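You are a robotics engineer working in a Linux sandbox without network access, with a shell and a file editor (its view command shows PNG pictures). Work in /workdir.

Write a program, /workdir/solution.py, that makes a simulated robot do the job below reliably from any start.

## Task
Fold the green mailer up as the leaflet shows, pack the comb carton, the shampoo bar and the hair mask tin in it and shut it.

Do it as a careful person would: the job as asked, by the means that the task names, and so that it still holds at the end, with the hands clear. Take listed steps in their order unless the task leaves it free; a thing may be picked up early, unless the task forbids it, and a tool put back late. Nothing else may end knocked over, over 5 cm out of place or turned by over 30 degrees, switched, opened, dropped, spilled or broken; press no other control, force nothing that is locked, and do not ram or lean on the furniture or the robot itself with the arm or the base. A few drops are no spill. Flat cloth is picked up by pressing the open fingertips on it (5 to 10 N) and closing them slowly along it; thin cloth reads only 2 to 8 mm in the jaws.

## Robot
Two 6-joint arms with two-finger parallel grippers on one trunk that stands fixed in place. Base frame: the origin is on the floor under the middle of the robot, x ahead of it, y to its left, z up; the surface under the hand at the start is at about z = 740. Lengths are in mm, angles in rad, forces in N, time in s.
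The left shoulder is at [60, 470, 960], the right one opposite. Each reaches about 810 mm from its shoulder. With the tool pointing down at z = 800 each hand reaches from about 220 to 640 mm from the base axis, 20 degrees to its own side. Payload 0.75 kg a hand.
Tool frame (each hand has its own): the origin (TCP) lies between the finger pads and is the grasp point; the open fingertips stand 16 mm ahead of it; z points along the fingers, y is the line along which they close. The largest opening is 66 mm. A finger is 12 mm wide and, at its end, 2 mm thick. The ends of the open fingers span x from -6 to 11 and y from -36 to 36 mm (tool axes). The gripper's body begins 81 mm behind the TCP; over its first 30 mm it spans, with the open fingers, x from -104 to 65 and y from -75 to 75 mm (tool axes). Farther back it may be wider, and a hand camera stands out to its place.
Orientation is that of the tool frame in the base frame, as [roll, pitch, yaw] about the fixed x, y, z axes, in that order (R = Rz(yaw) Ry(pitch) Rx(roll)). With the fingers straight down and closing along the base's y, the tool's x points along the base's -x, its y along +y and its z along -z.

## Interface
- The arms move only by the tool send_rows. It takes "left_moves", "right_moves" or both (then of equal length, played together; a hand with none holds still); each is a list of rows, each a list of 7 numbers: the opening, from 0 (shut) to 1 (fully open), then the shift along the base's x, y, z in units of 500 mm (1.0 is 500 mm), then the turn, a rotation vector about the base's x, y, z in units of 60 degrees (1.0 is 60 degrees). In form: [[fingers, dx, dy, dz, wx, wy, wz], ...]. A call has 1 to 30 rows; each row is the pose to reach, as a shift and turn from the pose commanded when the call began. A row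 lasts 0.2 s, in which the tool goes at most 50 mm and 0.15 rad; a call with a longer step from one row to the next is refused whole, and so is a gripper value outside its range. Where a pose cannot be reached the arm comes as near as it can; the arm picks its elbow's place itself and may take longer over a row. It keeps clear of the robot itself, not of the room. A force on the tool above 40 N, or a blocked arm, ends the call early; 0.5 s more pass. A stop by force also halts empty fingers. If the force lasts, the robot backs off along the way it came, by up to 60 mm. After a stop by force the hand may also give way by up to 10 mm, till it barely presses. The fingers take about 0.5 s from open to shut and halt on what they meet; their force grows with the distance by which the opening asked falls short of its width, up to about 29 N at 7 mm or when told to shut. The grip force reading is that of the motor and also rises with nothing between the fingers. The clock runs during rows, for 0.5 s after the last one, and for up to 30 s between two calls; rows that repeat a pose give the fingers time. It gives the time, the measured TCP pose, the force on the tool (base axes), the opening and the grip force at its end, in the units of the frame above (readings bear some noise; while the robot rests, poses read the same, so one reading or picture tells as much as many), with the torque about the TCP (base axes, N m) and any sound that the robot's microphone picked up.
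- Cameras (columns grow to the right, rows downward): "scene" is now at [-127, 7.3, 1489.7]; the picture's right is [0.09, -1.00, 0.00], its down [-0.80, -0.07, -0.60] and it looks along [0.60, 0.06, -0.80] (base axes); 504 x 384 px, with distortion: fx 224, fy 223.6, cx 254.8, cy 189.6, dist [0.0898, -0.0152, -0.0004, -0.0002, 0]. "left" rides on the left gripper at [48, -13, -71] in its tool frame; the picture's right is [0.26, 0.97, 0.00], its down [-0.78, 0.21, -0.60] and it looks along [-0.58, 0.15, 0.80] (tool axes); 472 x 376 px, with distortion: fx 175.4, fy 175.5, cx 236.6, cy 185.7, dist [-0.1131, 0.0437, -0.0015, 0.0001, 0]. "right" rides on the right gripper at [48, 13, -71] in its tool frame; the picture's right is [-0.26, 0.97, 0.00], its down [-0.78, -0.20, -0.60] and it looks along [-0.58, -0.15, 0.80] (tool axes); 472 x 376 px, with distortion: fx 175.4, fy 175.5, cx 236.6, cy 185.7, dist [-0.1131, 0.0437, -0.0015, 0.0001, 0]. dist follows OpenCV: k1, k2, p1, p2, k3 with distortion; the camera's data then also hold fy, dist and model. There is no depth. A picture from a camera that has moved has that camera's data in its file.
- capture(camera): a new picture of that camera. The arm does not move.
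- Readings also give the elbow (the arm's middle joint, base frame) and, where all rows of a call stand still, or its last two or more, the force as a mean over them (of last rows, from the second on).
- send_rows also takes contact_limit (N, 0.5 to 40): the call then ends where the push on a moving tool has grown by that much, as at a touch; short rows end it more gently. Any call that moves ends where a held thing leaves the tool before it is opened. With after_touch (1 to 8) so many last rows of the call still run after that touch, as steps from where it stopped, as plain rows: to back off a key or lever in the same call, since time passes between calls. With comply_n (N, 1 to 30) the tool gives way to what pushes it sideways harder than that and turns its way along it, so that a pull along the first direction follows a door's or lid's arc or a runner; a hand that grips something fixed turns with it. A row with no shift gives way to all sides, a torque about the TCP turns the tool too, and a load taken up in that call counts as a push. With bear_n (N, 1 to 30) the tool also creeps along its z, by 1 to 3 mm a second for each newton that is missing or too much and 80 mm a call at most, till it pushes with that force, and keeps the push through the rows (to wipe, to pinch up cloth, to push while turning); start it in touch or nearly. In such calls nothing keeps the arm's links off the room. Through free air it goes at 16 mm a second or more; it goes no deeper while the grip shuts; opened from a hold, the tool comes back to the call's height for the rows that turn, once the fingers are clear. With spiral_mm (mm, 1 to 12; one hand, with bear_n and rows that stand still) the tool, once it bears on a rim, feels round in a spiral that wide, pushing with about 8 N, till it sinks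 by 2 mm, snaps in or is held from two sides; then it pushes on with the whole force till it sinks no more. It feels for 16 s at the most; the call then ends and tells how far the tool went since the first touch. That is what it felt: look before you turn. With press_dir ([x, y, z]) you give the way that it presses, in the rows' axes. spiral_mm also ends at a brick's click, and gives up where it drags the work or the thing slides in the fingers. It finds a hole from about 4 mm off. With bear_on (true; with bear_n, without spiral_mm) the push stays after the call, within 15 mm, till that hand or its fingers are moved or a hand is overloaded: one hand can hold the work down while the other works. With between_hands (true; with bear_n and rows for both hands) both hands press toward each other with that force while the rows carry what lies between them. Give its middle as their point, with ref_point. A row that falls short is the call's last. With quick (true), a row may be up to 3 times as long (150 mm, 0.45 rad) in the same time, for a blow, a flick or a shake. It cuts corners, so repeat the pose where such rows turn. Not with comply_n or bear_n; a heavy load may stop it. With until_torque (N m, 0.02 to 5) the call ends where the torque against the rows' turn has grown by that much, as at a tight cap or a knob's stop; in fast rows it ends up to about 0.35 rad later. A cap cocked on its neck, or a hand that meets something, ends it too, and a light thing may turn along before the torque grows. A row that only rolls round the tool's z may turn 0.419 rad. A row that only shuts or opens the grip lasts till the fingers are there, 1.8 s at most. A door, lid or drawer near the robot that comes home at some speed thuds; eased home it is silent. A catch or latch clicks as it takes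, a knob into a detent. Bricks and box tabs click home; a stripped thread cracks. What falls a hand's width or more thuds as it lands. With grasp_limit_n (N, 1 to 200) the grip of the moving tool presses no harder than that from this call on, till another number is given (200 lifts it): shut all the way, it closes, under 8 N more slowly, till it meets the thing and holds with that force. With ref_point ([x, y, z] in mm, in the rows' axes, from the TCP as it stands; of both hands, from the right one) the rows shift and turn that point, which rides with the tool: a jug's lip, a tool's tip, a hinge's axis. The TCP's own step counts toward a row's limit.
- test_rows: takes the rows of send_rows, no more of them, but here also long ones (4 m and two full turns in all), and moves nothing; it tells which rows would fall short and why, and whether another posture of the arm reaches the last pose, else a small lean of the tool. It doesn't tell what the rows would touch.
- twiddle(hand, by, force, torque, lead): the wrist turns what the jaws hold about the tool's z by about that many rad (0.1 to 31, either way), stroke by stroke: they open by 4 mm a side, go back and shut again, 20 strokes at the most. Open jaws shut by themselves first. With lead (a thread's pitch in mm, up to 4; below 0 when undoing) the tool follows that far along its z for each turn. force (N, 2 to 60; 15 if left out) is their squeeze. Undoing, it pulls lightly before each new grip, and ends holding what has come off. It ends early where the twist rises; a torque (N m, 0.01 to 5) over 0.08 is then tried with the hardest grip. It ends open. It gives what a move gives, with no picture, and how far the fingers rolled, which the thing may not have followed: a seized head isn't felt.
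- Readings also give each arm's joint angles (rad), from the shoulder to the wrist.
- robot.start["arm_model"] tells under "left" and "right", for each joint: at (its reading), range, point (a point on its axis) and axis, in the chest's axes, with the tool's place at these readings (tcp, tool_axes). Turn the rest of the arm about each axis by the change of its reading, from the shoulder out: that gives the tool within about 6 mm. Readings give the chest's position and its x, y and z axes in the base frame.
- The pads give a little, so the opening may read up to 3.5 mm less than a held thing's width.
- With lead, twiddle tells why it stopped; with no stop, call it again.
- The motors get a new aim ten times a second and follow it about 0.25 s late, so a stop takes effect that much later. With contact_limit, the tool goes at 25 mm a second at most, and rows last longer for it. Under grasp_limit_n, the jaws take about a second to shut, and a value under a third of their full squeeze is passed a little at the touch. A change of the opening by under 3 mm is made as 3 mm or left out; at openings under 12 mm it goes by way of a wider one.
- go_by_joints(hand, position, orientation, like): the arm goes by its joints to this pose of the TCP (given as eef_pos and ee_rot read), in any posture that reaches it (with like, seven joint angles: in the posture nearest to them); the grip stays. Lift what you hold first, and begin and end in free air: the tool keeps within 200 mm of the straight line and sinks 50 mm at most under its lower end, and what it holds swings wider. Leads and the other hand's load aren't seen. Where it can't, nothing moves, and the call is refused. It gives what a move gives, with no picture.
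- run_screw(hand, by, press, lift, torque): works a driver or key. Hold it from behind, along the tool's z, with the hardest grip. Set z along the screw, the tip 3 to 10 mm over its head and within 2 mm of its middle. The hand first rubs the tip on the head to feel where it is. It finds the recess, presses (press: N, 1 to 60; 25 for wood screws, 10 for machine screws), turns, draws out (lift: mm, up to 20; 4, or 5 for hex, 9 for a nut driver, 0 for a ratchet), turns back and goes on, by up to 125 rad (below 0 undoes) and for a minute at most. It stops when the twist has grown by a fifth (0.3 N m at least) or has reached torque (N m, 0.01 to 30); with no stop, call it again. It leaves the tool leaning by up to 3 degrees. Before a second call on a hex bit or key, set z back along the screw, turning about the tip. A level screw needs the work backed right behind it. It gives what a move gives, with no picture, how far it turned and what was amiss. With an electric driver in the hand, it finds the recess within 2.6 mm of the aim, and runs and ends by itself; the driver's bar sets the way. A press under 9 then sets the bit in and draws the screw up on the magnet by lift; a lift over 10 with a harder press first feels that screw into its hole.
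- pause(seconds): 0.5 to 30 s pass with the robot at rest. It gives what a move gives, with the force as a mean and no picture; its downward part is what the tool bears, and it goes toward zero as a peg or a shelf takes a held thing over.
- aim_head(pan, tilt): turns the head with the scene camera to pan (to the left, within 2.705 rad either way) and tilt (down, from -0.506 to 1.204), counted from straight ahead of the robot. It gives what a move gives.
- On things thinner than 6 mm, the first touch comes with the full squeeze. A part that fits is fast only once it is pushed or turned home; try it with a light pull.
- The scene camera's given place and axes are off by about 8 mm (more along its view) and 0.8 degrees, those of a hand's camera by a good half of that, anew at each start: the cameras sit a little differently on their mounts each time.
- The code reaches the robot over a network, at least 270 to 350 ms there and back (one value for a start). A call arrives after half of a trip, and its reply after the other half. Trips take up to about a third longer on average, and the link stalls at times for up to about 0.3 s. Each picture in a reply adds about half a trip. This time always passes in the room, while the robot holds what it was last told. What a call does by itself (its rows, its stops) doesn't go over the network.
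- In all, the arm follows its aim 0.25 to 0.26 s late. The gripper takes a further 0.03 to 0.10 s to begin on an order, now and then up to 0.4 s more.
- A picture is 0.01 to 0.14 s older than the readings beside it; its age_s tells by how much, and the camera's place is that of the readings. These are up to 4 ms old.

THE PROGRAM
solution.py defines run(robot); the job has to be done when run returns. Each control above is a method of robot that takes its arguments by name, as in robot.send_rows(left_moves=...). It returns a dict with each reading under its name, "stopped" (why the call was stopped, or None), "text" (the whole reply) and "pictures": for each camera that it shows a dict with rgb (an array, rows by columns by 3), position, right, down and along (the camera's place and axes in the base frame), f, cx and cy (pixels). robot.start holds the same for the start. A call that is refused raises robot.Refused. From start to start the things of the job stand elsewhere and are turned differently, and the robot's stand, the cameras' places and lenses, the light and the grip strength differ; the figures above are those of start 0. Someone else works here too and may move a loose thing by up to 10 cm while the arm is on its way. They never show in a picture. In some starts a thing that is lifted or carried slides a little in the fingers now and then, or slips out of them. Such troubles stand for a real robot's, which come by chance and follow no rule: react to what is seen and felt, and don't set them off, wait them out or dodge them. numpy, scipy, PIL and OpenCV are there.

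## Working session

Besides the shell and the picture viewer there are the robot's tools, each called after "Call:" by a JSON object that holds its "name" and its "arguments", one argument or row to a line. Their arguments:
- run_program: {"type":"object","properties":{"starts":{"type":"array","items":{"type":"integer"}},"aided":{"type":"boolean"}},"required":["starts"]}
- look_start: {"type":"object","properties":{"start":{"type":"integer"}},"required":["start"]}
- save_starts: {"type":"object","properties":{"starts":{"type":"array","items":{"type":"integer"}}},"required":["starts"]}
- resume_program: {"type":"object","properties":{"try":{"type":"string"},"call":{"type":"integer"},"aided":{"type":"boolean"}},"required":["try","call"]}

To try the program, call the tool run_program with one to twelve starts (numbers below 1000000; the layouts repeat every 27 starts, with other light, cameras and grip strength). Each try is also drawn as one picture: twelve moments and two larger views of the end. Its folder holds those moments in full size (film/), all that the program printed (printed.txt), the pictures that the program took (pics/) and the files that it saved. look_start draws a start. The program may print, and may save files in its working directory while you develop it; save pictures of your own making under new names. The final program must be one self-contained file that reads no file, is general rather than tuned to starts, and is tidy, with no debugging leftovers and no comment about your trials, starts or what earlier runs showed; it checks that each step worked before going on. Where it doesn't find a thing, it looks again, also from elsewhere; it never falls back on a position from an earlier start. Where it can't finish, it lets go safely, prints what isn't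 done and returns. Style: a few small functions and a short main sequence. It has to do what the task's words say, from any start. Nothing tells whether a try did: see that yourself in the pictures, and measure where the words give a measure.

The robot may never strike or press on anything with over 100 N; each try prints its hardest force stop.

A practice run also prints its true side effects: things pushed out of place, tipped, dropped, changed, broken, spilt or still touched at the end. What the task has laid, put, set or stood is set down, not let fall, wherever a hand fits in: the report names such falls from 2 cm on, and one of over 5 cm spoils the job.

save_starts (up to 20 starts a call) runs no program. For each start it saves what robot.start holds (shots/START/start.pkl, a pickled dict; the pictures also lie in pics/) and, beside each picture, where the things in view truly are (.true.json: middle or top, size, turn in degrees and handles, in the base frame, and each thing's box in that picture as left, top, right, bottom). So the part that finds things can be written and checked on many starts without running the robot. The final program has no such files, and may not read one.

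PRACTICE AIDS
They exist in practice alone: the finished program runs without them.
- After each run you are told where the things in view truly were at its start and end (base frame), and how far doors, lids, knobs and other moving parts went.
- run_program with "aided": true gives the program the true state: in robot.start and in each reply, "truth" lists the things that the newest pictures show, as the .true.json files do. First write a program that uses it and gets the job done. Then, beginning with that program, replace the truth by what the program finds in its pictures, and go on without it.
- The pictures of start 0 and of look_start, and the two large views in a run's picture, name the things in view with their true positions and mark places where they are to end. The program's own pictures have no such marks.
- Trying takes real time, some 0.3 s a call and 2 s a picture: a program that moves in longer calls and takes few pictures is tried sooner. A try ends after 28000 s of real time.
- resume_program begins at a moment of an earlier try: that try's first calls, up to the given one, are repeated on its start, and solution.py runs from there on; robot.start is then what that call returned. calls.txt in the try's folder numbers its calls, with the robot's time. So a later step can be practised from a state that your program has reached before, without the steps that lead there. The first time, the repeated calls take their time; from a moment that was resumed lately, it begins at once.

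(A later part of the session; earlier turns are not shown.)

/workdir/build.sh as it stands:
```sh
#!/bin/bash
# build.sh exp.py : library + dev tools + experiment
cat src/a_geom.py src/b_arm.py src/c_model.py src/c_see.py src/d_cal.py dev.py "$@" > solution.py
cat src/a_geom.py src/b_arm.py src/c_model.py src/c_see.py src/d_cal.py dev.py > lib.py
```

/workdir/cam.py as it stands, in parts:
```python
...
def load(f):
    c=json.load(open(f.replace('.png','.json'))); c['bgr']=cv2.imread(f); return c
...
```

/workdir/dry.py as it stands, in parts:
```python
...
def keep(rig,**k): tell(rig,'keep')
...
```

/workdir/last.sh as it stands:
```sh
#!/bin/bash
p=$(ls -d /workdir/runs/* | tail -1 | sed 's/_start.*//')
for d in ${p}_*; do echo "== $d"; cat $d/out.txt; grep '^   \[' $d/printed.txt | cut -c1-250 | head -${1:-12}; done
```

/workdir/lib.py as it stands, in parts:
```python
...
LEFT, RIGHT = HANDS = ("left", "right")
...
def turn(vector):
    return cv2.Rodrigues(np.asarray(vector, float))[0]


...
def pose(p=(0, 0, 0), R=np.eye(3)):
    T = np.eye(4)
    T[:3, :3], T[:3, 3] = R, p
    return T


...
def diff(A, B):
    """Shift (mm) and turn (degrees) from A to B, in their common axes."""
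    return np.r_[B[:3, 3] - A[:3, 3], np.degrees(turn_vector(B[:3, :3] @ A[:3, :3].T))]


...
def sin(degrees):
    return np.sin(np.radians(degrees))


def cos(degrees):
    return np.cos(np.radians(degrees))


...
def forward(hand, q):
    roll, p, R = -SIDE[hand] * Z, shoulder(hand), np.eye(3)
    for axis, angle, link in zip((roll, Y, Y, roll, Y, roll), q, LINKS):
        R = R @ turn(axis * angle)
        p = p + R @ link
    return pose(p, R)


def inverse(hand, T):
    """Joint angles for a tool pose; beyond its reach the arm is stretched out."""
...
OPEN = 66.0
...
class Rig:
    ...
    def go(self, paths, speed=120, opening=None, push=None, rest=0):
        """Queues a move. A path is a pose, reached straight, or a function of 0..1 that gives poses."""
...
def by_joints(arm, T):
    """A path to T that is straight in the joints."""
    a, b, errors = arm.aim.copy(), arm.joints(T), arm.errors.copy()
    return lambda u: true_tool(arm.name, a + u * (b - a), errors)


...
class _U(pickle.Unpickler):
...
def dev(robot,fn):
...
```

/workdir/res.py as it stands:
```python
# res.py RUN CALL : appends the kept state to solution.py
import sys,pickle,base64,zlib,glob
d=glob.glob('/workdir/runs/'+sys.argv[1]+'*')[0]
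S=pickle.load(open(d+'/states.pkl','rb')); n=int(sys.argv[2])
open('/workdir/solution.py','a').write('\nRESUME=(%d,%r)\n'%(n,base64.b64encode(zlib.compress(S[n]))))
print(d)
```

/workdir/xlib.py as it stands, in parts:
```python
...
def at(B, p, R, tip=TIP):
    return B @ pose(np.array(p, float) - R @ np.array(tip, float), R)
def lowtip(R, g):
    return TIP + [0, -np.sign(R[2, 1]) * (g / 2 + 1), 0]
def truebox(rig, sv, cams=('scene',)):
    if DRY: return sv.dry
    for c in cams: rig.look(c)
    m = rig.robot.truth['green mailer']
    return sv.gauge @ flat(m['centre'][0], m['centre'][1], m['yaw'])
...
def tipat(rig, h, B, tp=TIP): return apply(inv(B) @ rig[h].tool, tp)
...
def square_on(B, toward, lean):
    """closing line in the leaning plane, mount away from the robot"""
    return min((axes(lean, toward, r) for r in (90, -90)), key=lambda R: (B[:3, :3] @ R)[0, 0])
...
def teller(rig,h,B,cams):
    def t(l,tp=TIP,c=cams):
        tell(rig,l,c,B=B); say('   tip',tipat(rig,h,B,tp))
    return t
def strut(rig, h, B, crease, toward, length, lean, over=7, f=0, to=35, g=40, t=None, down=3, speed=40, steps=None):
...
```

```bash
cd /workdir && cat > jt.py <<'EOF'
from lib import *
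import pickle,sys,glob
def torques(o,h):
    q=np.delete(o[h+'_joint angles'],2); T=forward(h,q); w=np.r_[o[h+'_wrist_force'],np.array(o[h+'_ft_torque'])*1000]
    J=np.array([diff(T,forward(h,q+e))/1e-4*[1,1,1,.01745,.01745,.01745] for e in np.eye(6)*1e-4])
    return q,J@w,J
if __name__=='__main__':
  h=sys.argv[1]
  for a in sys.argv[2:]:
    run,ns=a.split(':'); log=pickle.load(open(glob.glob(f'runs/{run}_*')[0]+'/log.pkl','rb'))
    for n,name,k,o in log:
        if str(n) in ns.split(','):
            q,t,J=torques(o,h); print(run,n,name[:4],np.degrees(q),np.round(t).astype(int))
  print(J[:,:3].T)
EOF
python3 jt.py left 023:56,58,60,62,64,66 024:59,61,63,65,67 025:59,61,63,65,67 027:59,60,62,66,67,69
```

```text
023 56 send [ 60.4  41.4  88.9  -7.9  30.6 100.3] [ -579 -5100  -416    88   939   135]
023 58 send [60.1 44.  83.5 -6.7 34.3 98.5] [  862 -2028  6719   325  4733  -100]
023 60 send [60.  44.  83.3 -7.1 34.2 98.6] [   5 4690 3560   15 1118  -95]
023 62 send [60.  40.4 83.3 -7.8 34.2 99.5] [-223 4640 3372  156  842   61]
023 64 send [59.7 43.3 74.8 -8.5 36.1 99.2] [-166 1634 5889  205 3469   23]
023 66 send [ 59.1  56.   59.4 -10.6  30.6 100.6] [-236  359 3648  153 2634   58]
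024 59 send [ 65.5  42.1  88.  -11.2  31.7 107.4] [ -596 -4248  2943   -65  2648  -113]
024 61 send [ 65.2  44.3  83.3  -9.9  34.3 106. ] [  822 -1605  6595   340  4421  -128]
024 63 send [ 65.1  44.4  82.8  -9.5  35.  105.4] [ 512 5972 5729  187 2049 -125]
024 65 send [ 65.2  42.1  83.1 -10.9  35.5 106.5] [1055 7919 8181  658 3122  -40]
024 67 send [ 64.2  44.1  73.9 -11.4  36.6 105.5] [ 271 1234 5591  268 3352  -39]
025 59 send [ 65.5  41.9  88.4 -11.1  31.2 107.4] [ -566 -5091   901  -157  1817  -130]
025 61 send [ 65.2  43.5  84.6 -10.6  32.8 106.3] [ 425 5426 7673  522 3444   28]
025 63 send [ 65.2  42.6  85.2 -10.9  32.7 107.1] [  763  1668 -3998    -2 -2761    11]
025 65 send [ 65.2  40.3  84.4 -11.4  33.8 107.3] [ 219 4982 3682  226  964  -18]
025 67 send [ 64.7  41.7  78.4 -11.6  36.6 106.3] [ 330 1316 5591  234 3129  -83]
027 59 send [ 62.1  41.7  88.3  -8.9  31.3 102.6] [ -891 -6182  -995  -152   994   -29]
027 60 send [ 61.9  44.2  82.9  -7.6  34.8 100.6] [  454 -2591  6833   252  4956  -131]
027 62 send [61.5 42.7 76.2 -7.  42.1 99.9] [ 405 1524 5994  244 3539  -25]
027 66 send [ 62.3  42.   87.7  -9.3  31.3 103. ] [ -189 -6533 -2849    -4  -367    24]
027 67 send [ 61.9  44.6  82.1  -7.7  35.1 100.7] [  716 -2748  7323   305  5401  -152]
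027 69 send [61.3 43.5 75.  -6.6 42.3 99. ] [ 178 1956 6028  138 3467  -76]
[[-501.   -74.1 -158.9 -120.6  -75.4    0. ]
 [-291.8  135.3  290.3  -57.6  173.1    0. ]
 [   0.  -579.6 -329.8  -13.5  -64.9    0. ]]
```

```bash
cd /workdir && cat > m3.py <<'EOF'
from jt import *
import io,lib
def seq(run,frm):
    if frm: k=lib._U(io.BytesIO(pickle.load(open(glob.glob(f'runs/{frm[0]}_*')[0]+'/states.pkl','rb'))[frm[1]])).load(); sent={h:k['rig'][h].sent for h in HANDS}
    for n,name,k,o in pickle.load(open(glob.glob(f'runs/{run}_*')[0]+'/log.pkl','rb')):
        if name=='send_rows':
            if o['stopped']: return
            for h in HANDS:
                r=np.array(k[h+'_moves'][-1][1:])*[500,500,500,60,60,60]; sent[h]=pose(sent[h][:3,3]+r[:3],turn(np.radians(r[3:]))@sent[h][:3,:3])
                q,t,J=torques(o,h); yield run,n,h,q,np.degrees(q-inverse(h,sent[h])),t
if __name__=='__main__':
  D=[r for run,frm in (('023',('011',32)),('024',('023',55)),('025',('023',55)),('027',('023',55))) for r in seq(run,frm)]
  np.set_printoptions(precision=2)
  for h in HANDS:
    d=[r for r in D if r[2]==h and abs(r[4]).max()<8]; E=np.array([r[4] for r in d]); T=np.array([r[5] for r in d])
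    for j in range(6):
        A=np.c_[E[:,j],np.ones(len(E))]; c=np.linalg.lstsq(A,T[:,j],rcond=None)[0]; print(h,j,c.round(),'res',(A@c-T[:,j]).std().round(),'sd',T[:,j].std().round())
  for r in D:
    if r[2]==LEFT and (r[0],r[1]) in [('023',62),('023',64),('024',61),('024',63),('024',65),('025',63),('025',65),('025',67),('027',60)]: print(r[0],r[1],r[4],r[5].round().astype(int))
EOF
python3 m3.py
```

```text
left 0 [2580.   21.] res 390.0 sd 861.0
left 1 [ 2513. -2958.] res 2613.0 sd 4712.0
left 2 [ 7217. -2574.] res 1849.0 sd 4397.0
left 3 [636.  43.] res 244.0 sd 293.0
left 4 [2447. 1022.] res 2213.0 sd 2329.0
left 5 [115.   0.] res 58.0 sd 66.0
right 0 [2443.  -67.] res 436.0 sd 724.0
right 1 [ 2927. -3906.] res 1460.0 sd 3390.0
right 2 [ 4519. -1991.] res 1557.0 sd 2153.0
right 3 [369. 344.] res 375.0 sd 425.0
right 4 [1049.  -94.] res 879.0 sd 926.0
right 5 [17. 33.] res 52.0 sd 53.0
023 62 [-0.07  2.8   0.89  0.23 -0.04 -0.17] [-223 4640 3372  156  842   61]
023 64 [ 0.21  0.33  1.   -0.17 -0.02  0.39] [-166 1634 5889  205 3469   23]
024 61 [ 0.33 -0.45  1.25  0.05  0.31 -0.03] [  822 -1605  6595   340  4421  -128]
024 63 [ 0.12  3.04  1.45  0.18 -0.14 -0.22] [ 512 5972 5729  187 2049 -125]
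024 65 [ 0.39  3.68  1.76  0.42  0.52 -0.4 ] [1055 7919 8181  658 3122  -40]
025 63 [ 0.11  3.35  0.24  0.21  0.1  -0.2 ] [  763  1668 -3998    -2 -2761    11]
025 65 [ 0.15  2.86  0.65  0.17  0.06 -0.1 ] [ 219 4982 3682  226  964  -18]
025 67 [0.21 0.44 0.68 0.09 0.27 0.11] [ 330 1316 5591  234 3129  -83]
027 60 [ 0.24 -0.56  1.08  0.34  0.62 -0.67] [  454 -2591  6833   252  4956  -131]
```

```bash
cd /workdir && cat > e15.py <<'EOF'
def main(rig,sv):
    B=truebox(rig,sv)
    t=teller(rig,LEFT,B,('left',))
    P=strut(rig,LEFT,B,(-90,-85),0,53,22,5,t=t,to=55,steps=[15,55],speed=25,g=50); t('off')
    keep(rig,sv=sv)
    R=square_on(B,0,22); tp=lowtip(R,50); Q=lambda x,y,z: at(B,[x,y,z],R,tp)
    rig.go({LEFT:Q(-160,-105,4)}); rig.go({LEFT:Q(-136,-105,4)},speed=40); t('under',tp)
    for x,y,z in ((-118,-105,12),(-100,-104,20),(-96,-99,30),(-96,-95,38)):
        rig.go({LEFT:Q(x,y,z)},speed=30); t('up',tp)
def run(robot): dev(robot,main)
EOF
python3 dry.py e15.py 027 58 && ./build.sh xlib.py e15.py && python3 res.py 027 58
```

```text
    4s edge 0.0 {'l.margin': 5}
    5s lift 15 {'l.margin': 7}
    6s lift 55 {'l.margin': 10}
rows time 10.600000000000001
/workdir/runs/027_start9
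```

Call:
{"name": "resume_program", "arguments": {
  "try": "runs/027_start9",
  "call": 58,
  "aided": true
}}

```text
start 9: the program ran to its end; ended at 157 s after 20 calls; force stops 0; side effects: order box is still touched; picture: runs/028_start9/film.png
truly, at the start (base frame, mm): green mailer middle [345.0, -78.0, 741.0], turned -98.0 degrees; comb carton middle [568.0, 249.0, 748.0], turned 157.0 degrees; green mailer inside top [349.0, -79.0, 743.0], turned -98.0 degrees; shampoo bar middle [431.0, 246.0, 750.0], turned 174.0 degrees; hair mask tin middle [485.0, 117.0, 749.0], turned -18.0 degrees; green mailer left inner wall middle [374.0, 126.0, 741.0], turned to 0.0 degrees (shut 90.0, open 0.0); green mailer front wall middle [252.0, -65.0, 741.0], turned to 0.0 degrees (shut 90.0, open 0.0); green mailer back wall middle [439.0, -91.0, 741.0], turned to -0.0 degrees (shut 90.0, open 0.0); green mailer right outer wall middle [327.0, -206.0, 741.0], turned to -0.0 degrees (shut 90.0, open 0.0); green mailer left wall top middle [368.0, 88.0, 741.0], turned to 0.0 degrees (shut 90.0, open 0.0); green mailer right front ear middle [237.0, -180.0, 741.0], turned to -0.0 degrees (shut 90.0, open 0.0); green mailer right back ear middle [421.0, -206.0, 741.0], turned to 0.0 degrees (shut 90.0, open 0.0); green mailer right wall top middle [322.0, -244.0, 741.0], turned to 0.0 degrees (shut 90.0, open 0.0); green mailer left outer wall middle [363.0, 50.0, 741.0], turned to -0.0 degrees (shut 90.0, open 0.0); green mailer left front ear middle [269.0, 50.0, 741.0], turned to -0.0 degrees (shut 90.0, open 0.0); green mailer left back ear middle [453.0, 24.0, 741.0], turned to 0.0 degrees (shut 90.0, open 0.0)
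truly, at the end (base frame, mm): green mailer middle [364.0, -132.0, 741.0], turned -141.0 degrees; comb carton middle [568.0, 249.0, 748.0], turned 157.0 degrees; green mailer inside top [367.0, -135.0, 743.0], turned -141.0 degrees; shampoo bar middle [431.0, 246.0, 750.0], turned 174.0 degrees; hair mask tin middle [485.0, 117.0, 749.0], turned -18.0 degrees; green mailer left front ear middle [397.0, 13.0, 742.0], turned to 0.4 degrees (shut 90.0, open 0.0); green mailer back wall middle [423.0, -206.0, 741.0], turned to 0.0 degrees (shut 90.0, open 0.0); green mailer front wall middle [305.0, -58.0, 742.0], turned to 0.0 degrees (shut 90.0, open 0.0); green mailer left outer wall middle [465.0, -52.0, 742.0], turned to 0.0 degrees (shut 90.0, open 0.0); green mailer left back ear middle [513.0, -133.0, 742.0], turned to 0.0 degrees (shut 90.0, open 0.0); green mailer left wall top middle [495.0, -28.0, 742.0], turned to 0.3 degrees (shut 90.0, open 0.0); green mailer right outer wall middle [263.0, -212.0, 742.0], turned to 0.0 degrees (shut 90.0, open 0.0); green mailer right back ear middle [331.0, -277.0, 742.0], turned to 0.0 degrees (shut 90.0, open 0.0); green mailer left inner wall middle [525.0, -4.0, 742.0], turned to 0.1 degrees (shut 90.0, open 0.0); green mailer right front ear middle [215.0, -132.0, 742.0], turned to 0.0 degrees (shut 90.0, open 0.0); green mailer lid middle [481.0, -279.0, 741.0], turned to -0.0 degrees (shut 90.0, open 0.0)
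truly, parts that move: green mailer left inner wall turns from 90 (shut) to 0 (open) degrees: 0 at the start, 0 to 0.1 on the way, 0.1 at the end; green mailer front wall turns from 90 (shut) to 0 (open) degrees: 0 at the start, 0 to 0 on the way, 0 at the end; green mailer back wall turns from 90 (shut) to 0 (open) degrees: -0 at the start, -0 to -0 on the way, 0 at the end; green mailer right outer wall turns from 90 (shut) to 0 (open) degrees: -0 at the start, -0 to -0 on the way, 0 at the end; green mailer left wall top turns from 90 (shut) to 0 (open) degrees: 0 at the start, 0 to 0.3 on the way, 0.3 at the end; green mailer right front ear turns from 90 (shut) to 0 (open) degrees: -0 at the start, -0 to -0 on the way, 0 at the end; green mailer right back ear turns from 90 (shut) to 0 (open) degrees: 0 at the start, 0 to 0 on the way, 0 at the end; green mailer right wall top turns from 90 (shut) to 0 (open) degrees: 0 at the start, 0 to 0 on the way, -0 at the end
```

```bash
cd /workdir && ./last.sh
```

```text
== /workdir/runs/028_start9
[62 139s] edge -0.7 box[364, -132, 741] -141 t0 |  | l [-124  -85    9] e[-10   0   0] F[ 24 -17  -4] g50 | r [-15   9   2] e[ 5 -1 -2] F[ 3  0 13] g0
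   tip [-147.7  -85.    -0.2]
[64 141s] lift 15 box[364, -132, 741] -141 t0 |  | l [-112  -85   21] e[0 0 0] F[ 22 -22  -8] g50 | r [-15   9   2] e[ 5 -1 -2] F[ 2  2 13] g0
   tip [-136.6  -85.1   11.4]
[66 144s] lift 55 box[364, -132, 741] -141 t0 |  | l [-95 -85  49] e[-2  0  0] F[ 21 -23  -6] g50 | r [-15   9   2] e[ 4 -1 -2] F[ 0  1 13] g0
   tip [-119.   -85.4   39.1]
[68 146s] off box[364, -132, 741] -141 t0 |  | l [-111  -86   60] e[-1 -1 -1] F[-3  3 -8] g50 | r [-15   9   3] e[ 4 -1 -1] F[ 1  0 12] g0
   tip [-110.7  -85.8   60.3]
KEPT at call 68
[70 149s] under box[364, -132, 741] -141 t0 |  | l [-113 -105   14] e[-1  0  0] F[ 18 -18  -7] g50 | r [-15   9   3] e[ 4 -1 -1] F[ 1  0 12] g0
   tip [-137.1 -104.7    4.2]
[72 151s] up box[364, -132, 741] -141 t0 |  | l [ -95 -105   21] e[-1  0 -1] F[ 20 -21  -7] g50 | r [-16   9   3] e[ 4 -1 -1] F[ 1  0 11] g0
   tip [-119.2 -104.9   10.9]
[74 153s] up box[364, -132, 741] -141 t0 |  | l [ -78 -104   30] e[-2  0  1] F[ 2 -2 -8] g50 | r [-16   9   3] e[ 4 -1 -1] F[ 2  0 12] g0
   tip [-101.6 -103.7   20.7]
[76 155s] up box[364, -132, 741] -141 t0 |  | l [ -73 -101   38] e[-1 -2 -2] F[-17  22   3] g50 | r [-16   9   3] e[ 4 -1 -1] F[ 1  0 12] g0
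   tip [ -97.1 -100.7   28.1]
[78 157s] up box[364, -132, 741] -141 t0 |  | l [-73 -97  47] e[-1 -2 -1] F[-19  22   2] g50 | r [-16   9   3] e[ 4 -1 -1] F[ 0  0 11] g0
   tip [-96.9 -96.6  37.3]
```

```bash
cd /workdir && cat >> xlib.py <<'EOF'
def pry(rig, h, B, crease, toward, length, lean=12, limit=4, to=40, t=None, down=2, speed=25, steps=None, least=22):
    R = square_on(B, toward, lean); w = np.array([cos(toward), sin(toward), 0]); c = np.r_[crease, 0.]; tp = lowtip(R, OPEN)
    out = lambda a: -w * cos(a) + Z * sin(a)
    P = lambda r, a, z=0: at(B, c + r * out(a) + z * Z, R, tp)
    rig.go({h: by_joints(rig[h], P(length + 5, 0, 30))}, speed=200, opening={h: OPEN})
    rig.go({h: P(length + 5, 0, -down)}, speed=40, rest=1); t('down', tp)
    z0 = tipat(rig, h, B, tp)[2]
    rig.go({}, opening={h: least}, rest=5); rig.run(grasp_limit_n=limit); t('shut', lowtip(R, rig[h].gap))
    a0 = 0
    for a1 in steps or [to]:
        rig.go({h: lambda u: pose(-5 * B[:3, :3] @ w) @ P(length, a0 + (a1-a0) * u, z0)}, speed=speed); rig.run(); t('lift %d'%a1, lowtip(R, rig[h].gap)); a0 = a1
    rig.go({}, opening={h: OPEN}, rest=2); rig.run(grasp_limit_n=200)
    rig.go({h: P(length + 10, to - 10, z0)}, speed=60)
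    return P
EOF
cat > e16.py <<'EOF'
def main(rig,sv):
    B=truebox(rig,sv)
    t=teller(rig,LEFT,B,('left',))
    pry(rig,LEFT,B,(-40,-59),90,71,t=t,to=45,steps=[10,20,30,45]); t('off')
    keep(rig,sv=sv)
def run(robot): dev(robot,main)
EOF
python3 dry.py e16.py 027 58 && ./build.sh xlib.py e16.py && python3 res.py 027 58
```

```text
    8s off {'hh': 24}
rows time 8.4
/workdir/runs/027_start9
```

```bash
cd /workdir; ls; wc -l src/*.py xlib.py dev.py dry.py; cat e16.py
```

```text
an4.py
build.sh
cal.pkl
cal1.py
cal2.pkl
cal2.py
cam.py
chk.py
dev.py
dev0.py
dry.py
e1.py
e10.py
e11.py
e12.py
e13.py
e14.py
e15.py
e16.py
e2.py
e3.py
e4.py
e5.py
e6.py
e7.py
e8.py
e9.py
hand.py
jt.py
kin.py
last.sh
lay.py
lf.py
lg.py
lib.py
m1.py
m2.py
m3.py
mont.py
pics
res.py
runs
shots
solution.py
src
start0
tpl.pkl
tpl0.py
v
xlib.py
xlib0.py
  132 src/a_geom.py
  158 src/b_arm.py
   39 src/c_model.py
  123 src/c_see.py
  102 src/d_cal.py
  112 xlib.py
   55 dev.py
   26 dry.py
  747 total
def main(rig,sv):
    B=truebox(rig,sv)
    t=teller(rig,LEFT,B,('left',))
    pry(rig,LEFT,B,(-40,-59),90,71,t=t,to=45,steps=[10,20,30,45]); t('off')
    keep(rig,sv=sv)
def run(robot): dev(robot,main)
```

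```bash
cd /workdir; cat src/a_geom.py src/b_arm.py
```

```text
import cv2
import numpy as np
from scipy.ndimage import map_coordinates
from scipy.spatial.transform import Rotation

# ---------------------------------------------------------------- geometry

X, Y, Z = np.eye(3)
LEFT, RIGHT = HANDS = ("left", "right")
SIDE = {LEFT: 1, RIGHT: -1}
TABLE = 740.0
DOWN = np.diag([-1.0, 1.0, -1.0])


class Failed(Exception):
    """A step did not work and cannot be made good."""


def unit(v):
    v = np.asarray(v, float)
    return v / np.linalg.norm(v)


def turn(vector):
    return cv2.Rodrigues(np.asarray(vector, float))[0]


def rot(axis, degrees):
    return turn(unit(axis) * np.radians(degrees))


def turn_vector(R):
    return Rotation.from_matrix(R).as_rotvec()


def frame(z, x):
    z = unit(z)
    x = unit(np.asarray(x, float) - np.dot(x, z) * z)
    return np.column_stack([x, np.cross(z, x), z])


def pose(p=(0, 0, 0), R=np.eye(3)):
    T = np.eye(4)
    T[:3, :3], T[:3, 3] = R, p
    return T


def small(v):
    """The pose of a shift (mm) and a turn vector (degrees)."""
    return pose(v[:3], turn(np.radians(v[3:])))


def flat(x, y, yaw):
    return pose([x, y, TABLE], rot(Z, yaw))


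def inv(T):
    return pose(-T[:3, :3].T @ T[:3, 3], T[:3, :3].T)


def apply(T, points):
    return np.asarray(points, float) @ T[:3, :3].T + T[:3, 3]


def diff(A, B):
    """Shift (mm) and turn (degrees) from A to B, in their common axes."""
    return np.r_[B[:3, 3] - A[:3, 3], np.degrees(turn_vector(B[:3, :3] @ A[:3, :3].T))]


def local(A, B):
    return diff(np.eye(4), inv(A) @ B)


def between(A, B, u):
    d = diff(A, B) * u
    return pose(A[:3, 3] + d[:3], turn(np.radians(d[3:])) @ A[:3, :3])


def sin(degrees):
    return np.sin(np.radians(degrees))


def cos(degrees):
    return np.cos(np.radians(degrees))


def descend(residuals, x, rounds):
    """Gauss-Newton; after the first rounds, residuals far over 3 count less."""
    for i in range(rounds):
        r = residuals(x)
        J = np.column_stack([(residuals(x + e) - r) / 1e-3 for e in np.eye(len(x)) * 1e-3])
        w = 1 / np.hypot(1, r / 3) if i > 1 else np.ones(len(r))
        x = x - np.linalg.solve(J.T @ (J * w[:, None]), J.T @ (w * r))
    return x


# -------------------------------------------------------------- kinematics

LIMITS = np.array([[-3.054, 3.054], [-1.815, 1.222], [0.035, 3.107],
                   [-3.054, 3.054], [-1.833, 2.199], [-3.054, 3.054]])
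LINKS = np.array([[0, 0, 0], [59.6, 0, 300], [0, 0, 200], [0, 0, 100], [0, 0, 104.7], [0, 0, 95]])


def shoulder(hand):
    return np.array([60.0, 470.0 * SIDE[hand], 960.0])


def forward(hand, q):
    roll, p, R = -SIDE[hand] * Z, shoulder(hand), np.eye(3)
    for axis, angle, link in zip((roll, Y, Y, roll, Y, roll), q, LINKS):
        R = R @ turn(axis * angle)
        p = p + R @ link
    return pose(p, R)


def inverse(hand, T):
    """Joint angles for a tool pose; beyond its reach the arm is stretched out."""
    w = T[:3, 3] - 199.7 * T[:3, 2] - shoulder(hand)
    a, b, bend = np.hypot(59.6, 300), 300.0, np.arctan2(59.6, 300)
    d = min(np.linalg.norm(w), a + b - 1e-6)
    pan = np.arctan2(w[1], w[0])
    lift = np.arctan2(np.hypot(*w[:2]), w[2]) - np.arccos((a * a + d * d - b * b) / (2 * a * d)) - bend
    elbow = np.pi - np.arccos((a * a + b * b - d * d) / (2 * a * b)) + bend
    M = (turn(Z * pan) @ turn(Y * (lift + elbow))).T @ T[:3, :3]
    s = -SIDE[hand]
    return np.array([s * pan, lift, elbow, s * np.arctan2(M[1, 2], M[0, 2]),
                     np.arccos(np.clip(M[2, 2], -1, 1)), s * np.arctan2(M[2, 1], -M[2, 0])])


def margin(q):
    """How far (rad) a posture is from the joints' ends, a straight elbow and a straight wrist."""
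    return min((q - LIMITS[:, 0]).min(), (LIMITS[:, 1] - q).min(), q[2] - 0.3, q[4] - 0.1)


# ------------------------------------------------------------------ motion

CAMERA = {h: pose([48, -13 * s, -71], frame([-0.576, 0.153 * s, 0.803], [0.256 * s, 0.967, 0]))
          for h, s in SIDE.items()}
ERROR_SPREAD = np.array([1, 1, 1, 4, 2, 3] + [6] * 3 + [0.5] * 3 + [3] * 3 + [0.3] * 3, float)
OPEN = 66.0
STIFFNESS = np.degrees([4500, 4500, 4500, 2000, 2000, 2000])
TIP = np.array([2.5, 0, 16])
WORK = pose([330, 0, TABLE])


def true_tool(hand, q, errors):
    """Where the tool truly is at read joint angles, given the joint and stand errors."""
    return WORK @ small(errors[6:12]) @ inv(WORK) @ forward(hand, q + np.radians(errors[:6]))


def true_camera(hand, q, errors):
    return true_tool(hand, q, errors) @ CAMERA[hand] @ small(errors[12:])


def sag_and_friction(q):
    """By how much (rad) each joint hangs behind its command, and how wide its dead band is."""
    elbow = 306 * np.sin(q[1] + 0.196)
    load = 0.0078 * elbow + 0.0123 * (elbow + 300 * np.sin(q[1] + q[2]))
    return (np.radians([0, 0.19 * load, 0.27, 0, 0, 0]),
            np.radians([0.15, 0.35 + 0.11 * load, 0.42, 0.15, 0.22, 0.22]))


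class Arm:
    """One arm: its calibration, where it is meant to be, and what it was last told."""

    def __init__(self, name, reading):
        self.name = name
        self.errors = np.zeros(18)
        self.read(reading)
        self.aim = self.q.copy()
        self.sent = forward(name, self.q)
        self.trim = np.zeros(6)
        self.opening = OPEN
        self.push = np.zeros(3)

    def read(self, reading):
        self.q = np.delete(reading[self.name + "_joint angles"], 2)
        self.gap = reading[self.name + "_finger_gap"]
        self.force = np.array(reading[self.name + "_wrist_force"])

    def joints(self, T):
        """The joint readings at which the tool truly stands at T."""
        stand = WORK @ small(self.errors[6:12]) @ inv(WORK)
        return inverse(self.name, inv(stand) @ T) - np.radians(self.errors[:6])

    @property
    def tool(self):
        return true_tool(self.name, self.q, self.errors)

    @property
    def goal(self):
        return true_tool(self.name, self.aim, self.errors)

    def give(self, q, push):
        """By how much the joints have to be led for the fingertips to push with a force."""
        if not push.any():
            return np.zeros(6)
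        tips = np.array([apply(forward(self.name, q + e), TIP) for e in np.eye(7, 6) * 1e-4])
        return (tips[:6] - tips[6]) / 1e-4 @ push / STIFFNESS

    def commands(self, start, rows):
        """Poses to command for queued rows: each joint is led by its sag, its friction and the push."""
        at, lead, poses = start, np.zeros(6), []
        for q, _, push in rows:
            sag, friction = sag_and_friction(q)
            q = q + self.give(q, push)
            moving = abs(q - at) > 0.0012
            lead, at = np.where(moving, np.sign(q - at), lead), np.where(moving, q, at)
            poses.append(forward(self.name, q - sag + self.trim + lead * friction))
        return poses


class Rig:
    """Both arms. Moves are queued as true tool poses and sent together."""

    def __init__(self, robot):
        self.robot = robot
        self.arms = {h: Arm(h, robot.start) for h in HANDS}
        self.queue, self.origin = [], None
        self.heard = ""

    def __getitem__(self, hand):
        return self.arms[hand]

    def take(self, reply):
        self.reply = reply
        for arm in self.arms.values():
            arm.read(reply)

    def home(self, hand, T):
        """Goes to a pose by the joints, which also tells exactly what is commanded."""
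        self.run()
        arm = self[hand]
        self.take(self.robot.go_by_joints(hand=hand, position=T[:3, 3].tolist(),
                                          orientation=Rotation.from_matrix(T[:3, :3]).as_euler("xyz").tolist()))
        arm.sent, arm.aim = T, arm.q.copy()

    def go(self, paths, speed=120, opening=None, push=None, rest=0):
        """Queues a move. A path is a pose, reached straight, or a function of 0..1 that gives poses."""
        if not self.queue:
            self.origin = {h: self[h].aim + self[h].give(self[h].aim, self[h].push) for h in HANDS}
        tracks, cost = {}, np.zeros(24)
        for hand, path in paths.items():
            if not callable(path):
                path = lambda u, A=self[hand].goal, B=path: between(A, B, u)
            poses = [self[hand].goal] + [path(u) for u in np.arange(1, 25) / 24]
            track = np.array([self[hand].aim] + [self[hand].joints(T) for T in poses[1:]])
            if min(map(margin, track[1:])) < 0.02 or abs(np.diff(track, axis=0)).max() > 1:
                raise Failed(f"the {hand} hand cannot reach {poses[-1][:3, 3].round()}")
            steps = np.array([diff(A, B) for A, B in zip(poses, poses[1:])])
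            cost = np.max([cost, np.linalg.norm(steps[:, :3], axis=1) / (0.2 * speed),
                           np.linalg.norm(steps[:, 3:], axis=1) / min(5.0, 0.08 * speed),
                           abs(np.diff(track, axis=0)).max(1) / 0.2], axis=0)
            tracks[hand] = track
        for hand, width in (opening or {}).items():
            self[hand].opening = width
        for hand, force in (push or {}).items():
            self[hand].push = np.array(force, float)
        time = np.r_[0, np.cumsum(cost + 1e-6)]
        for t in np.linspace(0, time[-1], int(time[-1]) + 2)[1:].tolist() + [time[-1]] * rest:
            for hand, track in tracks.items():
                self[hand].aim = np.array([np.interp(t, time, joint) for joint in track.T])
            self.queue.append({h: (self[h].aim, self[h].opening, self[h].push) for h in HANDS})

    def run(self, **options):
        """Sends what is queued."""
        queue, self.queue = self.queue, []
        if not queue:
            return
        poses = {h: [self[h].sent] + self[h].commands(self.origin[h], [row[h] for row in queue]) for h in HANDS}
        rows = []
        for i, row in enumerate(queue):
            steps = np.array([diff(poses[h][i], poses[h][i + 1]) for h in HANDS]).reshape(2, 2, 3)
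            parts = int((np.linalg.norm(steps, axis=2) / [48, 8]).max()) + 1
            rows += [{h: (row[h][1], between(poses[h][i], poses[h][i + 1], (k + 1) / parts)) for h in HANDS}
                     for k in range(parts)]
        for i in range(0, len(rows), 30):
            moves = {}
            for hand, arm in self.arms.items():
                part = [row[hand] for row in rows[i:i + 30]]
                moves[hand + "_moves"] = [[width / OPEN, *diff(arm.sent, T) / [500, 500, 500, 60, 60, 60]]
                                          for width, T in part]
                arm.sent = part[-1][1]
            self.take(self.robot.send_rows(**moves, **options))
            if self.reply["stopped"] or "short by" in self.reply["text"]:
                raise Failed(self.reply["stopped"] or "short")

    def look(self, camera):
        self.run()
        return self.robot.capture(camera=camera)["pictures"][camera]
```

```bash
cd /workdir; cat xlib.py dev.py; cat build.sh res.py last.sh
```

```text
def axes(lean, toward, roll=0):
    return rot(Z, toward) @ rot(Y, -lean) @ DOWN @ rot(Z, roll)
def at(B, p, R, tip=TIP):
    return B @ pose(np.array(p, float) - R @ np.array(tip, float), R)
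def lowtip(R, g):
    return TIP + [0, -np.sign(R[2, 1]) * (g / 2 + 1), 0]
def truebox(rig, sv, cams=('scene',)):
    if DRY: return sv.dry
    for c in cams: rig.look(c)
    m = rig.robot.truth['green mailer']
    return sv.gauge @ flat(m['centre'][0], m['centre'][1], m['yaw'])
def gauge(rig, sv):
    if DRY: sv.dry=sv.blank; return
    rig.look('scene'); m = rig.robot.truth['green mailer']; sv.gauge = sv.blank @ inv(flat(m['centre'][0], m['centre'][1], m['yaw']))
def tipat(rig, h, B, tp=TIP): return apply(inv(B) @ rig[h].tool, tp)
def on(angles, name, p): return apply(panel_poses(angles)[name], p)
def park(rig, h): rig.go({h: by_joints(rig[h], parked(h))}, speed=200)
def rise(rig, hands, up=50):
    rig.go({}, push={h: [0, 0, 0] for h in hands}); rig.go({h: pose([0, 0, up]) @ rig[h].goal for h in hands})
DRY=False
BODY = np.array([[x, y, z] for x in (-30, 30) for y in (-66, 66) for z in (-70, -111)] + [[x,y,z] for x in (-104,) for y in (-22,22) for z in (-88,-140)] + [[65,y,z] for y in (-28,28) for z in (-68,-111)] + [[0,0,16]])
def ease(arm, T):
    body = apply(T, BODY)
    return min(margin(arm.joints(T)), (body[body[:, 2] < 860, 0].min(initial=999) - 192) / 100)
def reaching(hand, point, roll=0):
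    out = np.clip(0.22 * (np.linalg.norm((point - shoulder(hand))[:2]) - 540), 0, 42)
    R = leaning(hand, point, out, 0, roll)
    return pose(point - R @ TIP, R)
def yaw_of(B): return np.degrees(np.arctan2(B[1, 0], B[0, 0]))
def drawn_back(B, limit):
    return pose([min(0, limit - apply(B, RIM)[:, 0].max()), 0, 0]) @ B
SPOTS = np.array([[s * x, y, 0] for s in (1, -1) for x, y in ((116, -92), (116, 92), (128, 0), (205, 0), (112, 195), (50, 95), (50, -95))])
def drag(rig, B, G, limit, spots=SPOTS, f=8, high=50):
    way = lambda u: drawn_back(between(B, G, u), limit)
    legs = [way(u) for u in np.linspace(0, 1, 5)]
    score = {h: [min(min(ease(rig[h], reaching(h, apply(L, p))) for L in legs), 0.25) for p in spots] for h in HANDS}
    pairs = [(min(score[LEFT][i], score[RIGHT][j]) + min(min((L[:3, :3] @ (p - q))[1] for L in legs), 220) / 1000, i, j)
             for i, p in enumerate(spots) for j, q in enumerate(spots) if min((L[:3, :3] @ (p - q))[1] for L in legs) > 150]
    s, i, j = max(pairs); P = {LEFT: spots[i], RIGHT: spots[j]}; say('spots', P, round(s, 2))
    T = lambda h, L, z: reaching(h, apply(L, P[h] + z * Z))
    rig.go({h: by_joints(rig[h], T(h, B, high)) for h in HANDS}, opening={h: 0 for h in HANDS}, speed=200)
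    rig.go({h: T(h, B, 5) for h in HANDS}); rig.go({}, push={h: [0, 0, -f] for h in HANDS}, rest=2); rig.run()
    z = {h: tipat(rig, h, B)[2] for h in HANDS}
    rig.go({h: (lambda u, h=h: T(h, way(u), z[h])) for h in HANDS}, speed=60, rest=1); tell(rig, 'drag', B=way(1))
    rise(rig, HANDS, high)
    return way(1)
def bring(rig, sv, B, G, limit, **k):
    for _ in range(4):
        d = diff(B, drawn_back(G, limit))
        if np.hypot(*d[:2]) < 12 and abs(d[5]) < 4: break
        n = max(1, np.ceil(abs(d[5]) / 50))
        sv.dry = drag(rig, B, between(B, G, 1 / n), limit, **k); B = truebox(rig, sv); say('box', B[:2, 3], round(yaw_of(B), 1))
    return B
def hold(rig, h, B, x, y, R=None, f=18, high=50):
    T = lambda z: reaching(h, apply(B, [x, y, z])) if R is None else at(B, [x, y, z], R)
    rig.go({h: by_joints(rig[h], T(high))}, opening={h: 0}, speed=200)
    rig.go({h: T(4)}); rig.go({}, push={h: [0, 0, -f]}, rest=2)
def square_on(B, toward, lean):
    """closing line in the leaning plane, mount away from the robot"""
    return min((axes(lean, toward, r) for r in (90, -90)), key=lambda R: (B[:3, :3] @ R)[0, 0])
def fold_up(rig, h, B, crease, toward, length, lean, to, radius, g=40, dwell=20, t=None, high=40, back=70, lean2=None, f=6, stops=()):
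    t = t or (lambda *a: None)
    R = square_on(B, toward, lean); tp = lowtip(R, g); w = np.array([cos(toward), sin(toward), 0]); c = np.r_[crease, 0.]
    out = lambda a: -w * cos(a) + Z * sin(a)
    P = lambda r, a, z=0, more=0: at(B, c + r * out(a) + z * Z, rot(np.cross(w, Z), more) @ R, tp)
    more = (lean2 or lean) - lean
    rig.go({h: by_joints(rig[h], P(length + 10, 0, high))}, speed=200, opening={h: g})
    rig.go({h: P(length + 10, 0)}, speed=60); rig.go({}, push={h: [0, 0, -2]}, rest=1); rig.run()
    z0 = tipat(rig, h, B, tp)[2]; t('down', tp)
    rig.go({h: P(length - 1, 0, z0)}, speed=20, push={h: [0, 0, -2]})
    rig.go({}, push={h: B[:3, :3] @ (f * w - 2 * Z)}, rest=1); 0 in stops and t('edge', tp)
    r = lambda a: np.interp(a, [0, 45, 80], [length - 1, length - 1, radius])
    Q = lambda a: P(r(a), a, z0 + 1.5 * min(a / 90, 1), more * a / to)
    a0 = 0
    for a1 in [a for a in (5, 10, 20, 30, 45, 60, 80, 120) if a < to] + [to]:
        rig.go({h: lambda u: Q(a0 + (a1 - a0) * u)}, speed=np.interp(a1, [5, 30], [15, 50]), rest=dwell if a1 == to else 0,
               push={h: B[:3, :3] @ (-out(a1) * np.interp(a1, [45, 80], [f, 0]))})
        if a1 in stops or a1 == to: t(str(a1), tp)
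        a0 = a1
    if back: rig.go({h: lambda u: Q(to + (back - to) * u)}, speed=80)
def teller(rig,h,B,cams):
    def t(l,tp=TIP,c=cams):
        tell(rig,l,c,B=B); say('   tip',tipat(rig,h,B,tp))
    return t
def strut(rig, h, B, crease, toward, length, lean, over=7, f=0, to=35, g=40, t=None, down=3, speed=40, steps=None):
    R = square_on(B, toward, lean); tp = lowtip(R, g); w = np.array([cos(toward), sin(toward), 0]); c = np.r_[crease, 0.]
    out = lambda a: -w * cos(a) + Z * sin(a)
    P = lambda r, a, z=0: at(B, c + r * out(a) + z * Z, R, tp)
    rig.go({h: by_joints(rig[h], P(length + 10, 0, 40))}, speed=200, opening={h: g})
    rig.go({h: P(length + 10, 0)}, speed=60); rig.go({}, push={h: [0, 0, -down]}, rest=1); rig.run()
    z0 = tipat(rig, h, B, tp)[2]
    rig.go({h: P(length - over, 0, z0)}, speed=20, rest=1); t('edge %.1f'%z0, tp)
    a0 = 0
    for a1 in steps or [to]:
        rig.go({h: lambda u: P(length - over, a0 + (a1-a0) * u, z0)}, speed=speed, push={h: B[:3, :3] @ (-f * out(a1))}); t('lift %d'%a1, tp); a0 = a1
    rig.go({h: P(length + 15, to - 5, z0)}, speed=60, push={h:[0,0,0]})
    return P
def pry(rig, h, B, crease, toward, length, lean=12, limit=4, to=40, t=None, down=2, speed=25, steps=None, least=22):
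    R = square_on(B, toward, lean); w = np.array([cos(toward), sin(toward), 0]); c = np.r_[crease, 0.]; tp = lowtip(R, OPEN)
    out = lambda a: -w * cos(a) + Z * sin(a)
    P = lambda r, a, z=0: at(B, c + r * out(a) + z * Z, R, tp)
    rig.go({h: by_joints(rig[h], P(length + 5, 0, 30))}, speed=200, opening={h: OPEN})
    rig.go({h: P(length + 5, 0, -down)}, speed=40, rest=1); t('down', tp)
    z0 = tipat(rig, h, B, tp)[2]
    rig.go({}, opening={h: least}, rest=5); rig.run(grasp_limit_n=limit); t('shut', lowtip(R, rig[h].gap))
    a0 = 0
    for a1 in steps or [to]:
        rig.go({h: lambda u: pose(-5 * B[:3, :3] @ w) @ P(length, a0 + (a1-a0) * u, z0)}, speed=speed); rig.run(); t('lift %d'%a1, lowtip(R, rig[h].gap)); a0 = a1
    rig.go({}, opening={h: OPEN}, rest=2); rig.run(grasp_limit_n=200)
    rig.go({h: P(length + 10, to - 10, z0)}, speed=60)
    return P


# ---- development helpers
np.set_printoptions(precision=1,suppress=True,linewidth=200)
import pickle, base64, zlib, traceback, sys
class Spy:
    """Counts calls, logs replies and truth."""
    def __init__(s,robot,n=0):
        s.r=robot; s.start=robot.start; s.Refused=robot.Refused; s.n=n; s.log=[]; s.truth={}; s.note(robot.start); s.t=robot.start.get('t',0)
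    def note(s,o):
        for t in o.get('truth') or []: s.truth[t['name'].replace('green mailer ','')]=dict(t,n=s.n)
    def __getattr__(s,name):
        f=getattr(s.r,name)
        def call(**k):
            o=f(**k); s.n+=1; s.note(o); s.t=o.get('t',s.t)
            s.log.append((s.n,name,k,o))
            if name=='send_rows':
                extra=[l for l in o['text'].split('\n') if not l.startswith(('t:','left_','right_','chest','head','left joints allow','right joints allow'))]
                if extra: print('   [%d]'%s.n,extra)
            return o
        return call
SHORT={'front wall':'F','back wall':'B','left front ear':'lfe','right front ear':'rfe','left back ear':'lbe','right back ear':'rbe','left outer wall':'LO','left wall top':'LT','left inner wall':'LI','right outer wall':'RO','right wall top':'RT','right inner wall':'RI','lid':'lid','left lid wing':'lw','right lid wing':'rw','tuck flap':'tuck'}
OUT=[]
def say(*a):
    OUT.append(' '.join(str(x) for x in a)); print(*a)
def tell(rig,label='',cams=(),B=None):
    rig.run(); r=rig.robot; n0=r.n
    for c in cams: rig.look(c)
    T=r.truth; m=T.get('green mailer')
    s='[%d %.0fs] %s '%(r.n,r.t,label)
    if m: s+='box%s %d t%d%s | '%([int(v) for v in m['centre']],m['yaw'],m['tilt'],'' if m['n']>=n0 else '?')
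    s+=' '.join('%s%d'%(v,T[k]['now']) for k,v in SHORT.items() if k in T and T[k]['n']>=n0 and abs(T[k]['now'])>=1)
    for h in HANDS:
        a=rig[h]
        if a.tool[2,3]<950: s+=' | %s %s e%s F%s g%.0f'%(h[0],np.round(apply(inv(B) if B is not None else np.eye(4),apply(a.tool,TIPDEV))).astype(int),np.round((inv(B)[:3,:3] if B is not None else np.eye(3))@diff(a.goal,a.tool)[:3]).astype(int),np.round(a.force).astype(int),a.gap)
    say(s)
TIPDEV=np.array([2.5,0,16.])
STATES={}
def keep(rig,**k):
    rig.run(); r=rig.robot; rig.robot=None; rep=rig.reply; rig.reply=None
    STATES[r.n]=pickle.dumps(dict(rig=rig,**k)); rig.robot=r; rig.reply=rep; say('KEPT at call',r.n)
class _U(pickle.Unpickler):
    def find_class(s,m,n): return globals()[n] if n in ('Rig','Arm','Survey','Mailer','Job') else super().find_class(m,n)
def dev(robot,fn):
    import io
    sys.modules.setdefault(__name__,type(sys)(__name__)).__dict__.update({k:v for k,v in globals().items() if isinstance(v,type)})
    st=globals().get('RESUME')
    spy=Spy(robot,st[0] if st else 0)
    try:
        if st:
            k=_U(io.BytesIO(zlib.decompress(base64.b64decode(st[1])))).load(); k['rig'].robot=spy; k['rig'].reply=robot.start; fn(**k)
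        else: fn(Rig(spy))
    except Exception: say(traceback.format_exc()[-900:])
    pickle.dump(STATES,open('states.pkl','wb')); pickle.dump(spy.log,open('log.pkl','wb')); open('out.txt','w').write('\n'.join(OUT)+'\n')
    print('\n'*3000)
#!/bin/bash
# build.sh exp.py : library + dev tools + experiment
cat src/a_geom.py src/b_arm.py src/c_model.py src/c_see.py src/d_cal.py dev.py "$@" > solution.py
cat src/a_geom.py src/b_arm.py src/c_model.py src/c_see.py src/d_cal.py dev.py > lib.py
# res.py RUN CALL : appends the kept state to solution.py
import sys,pickle,base64,zlib,glob
d=glob.glob('/workdir/runs/'+sys.argv[1]+'*')[0]
S=pickle.load(open(d+'/states.pkl','rb')); n=int(sys.argv[2])
open('/workdir/solution.py','a').write('\nRESUME=(%d,%r)\n'%(n,base64.b64encode(zlib.compress(S[n]))))
print(d)
#!/bin/bash
p=$(ls -d /workdir/runs/* | tail -1 | sed 's/_start.*//')
for d in ${p}_*; do echo "== $d"; cat $d/out.txt; grep '^   \[' $d/printed.txt | cut -c1-250 | head -${1:-12}; done
```

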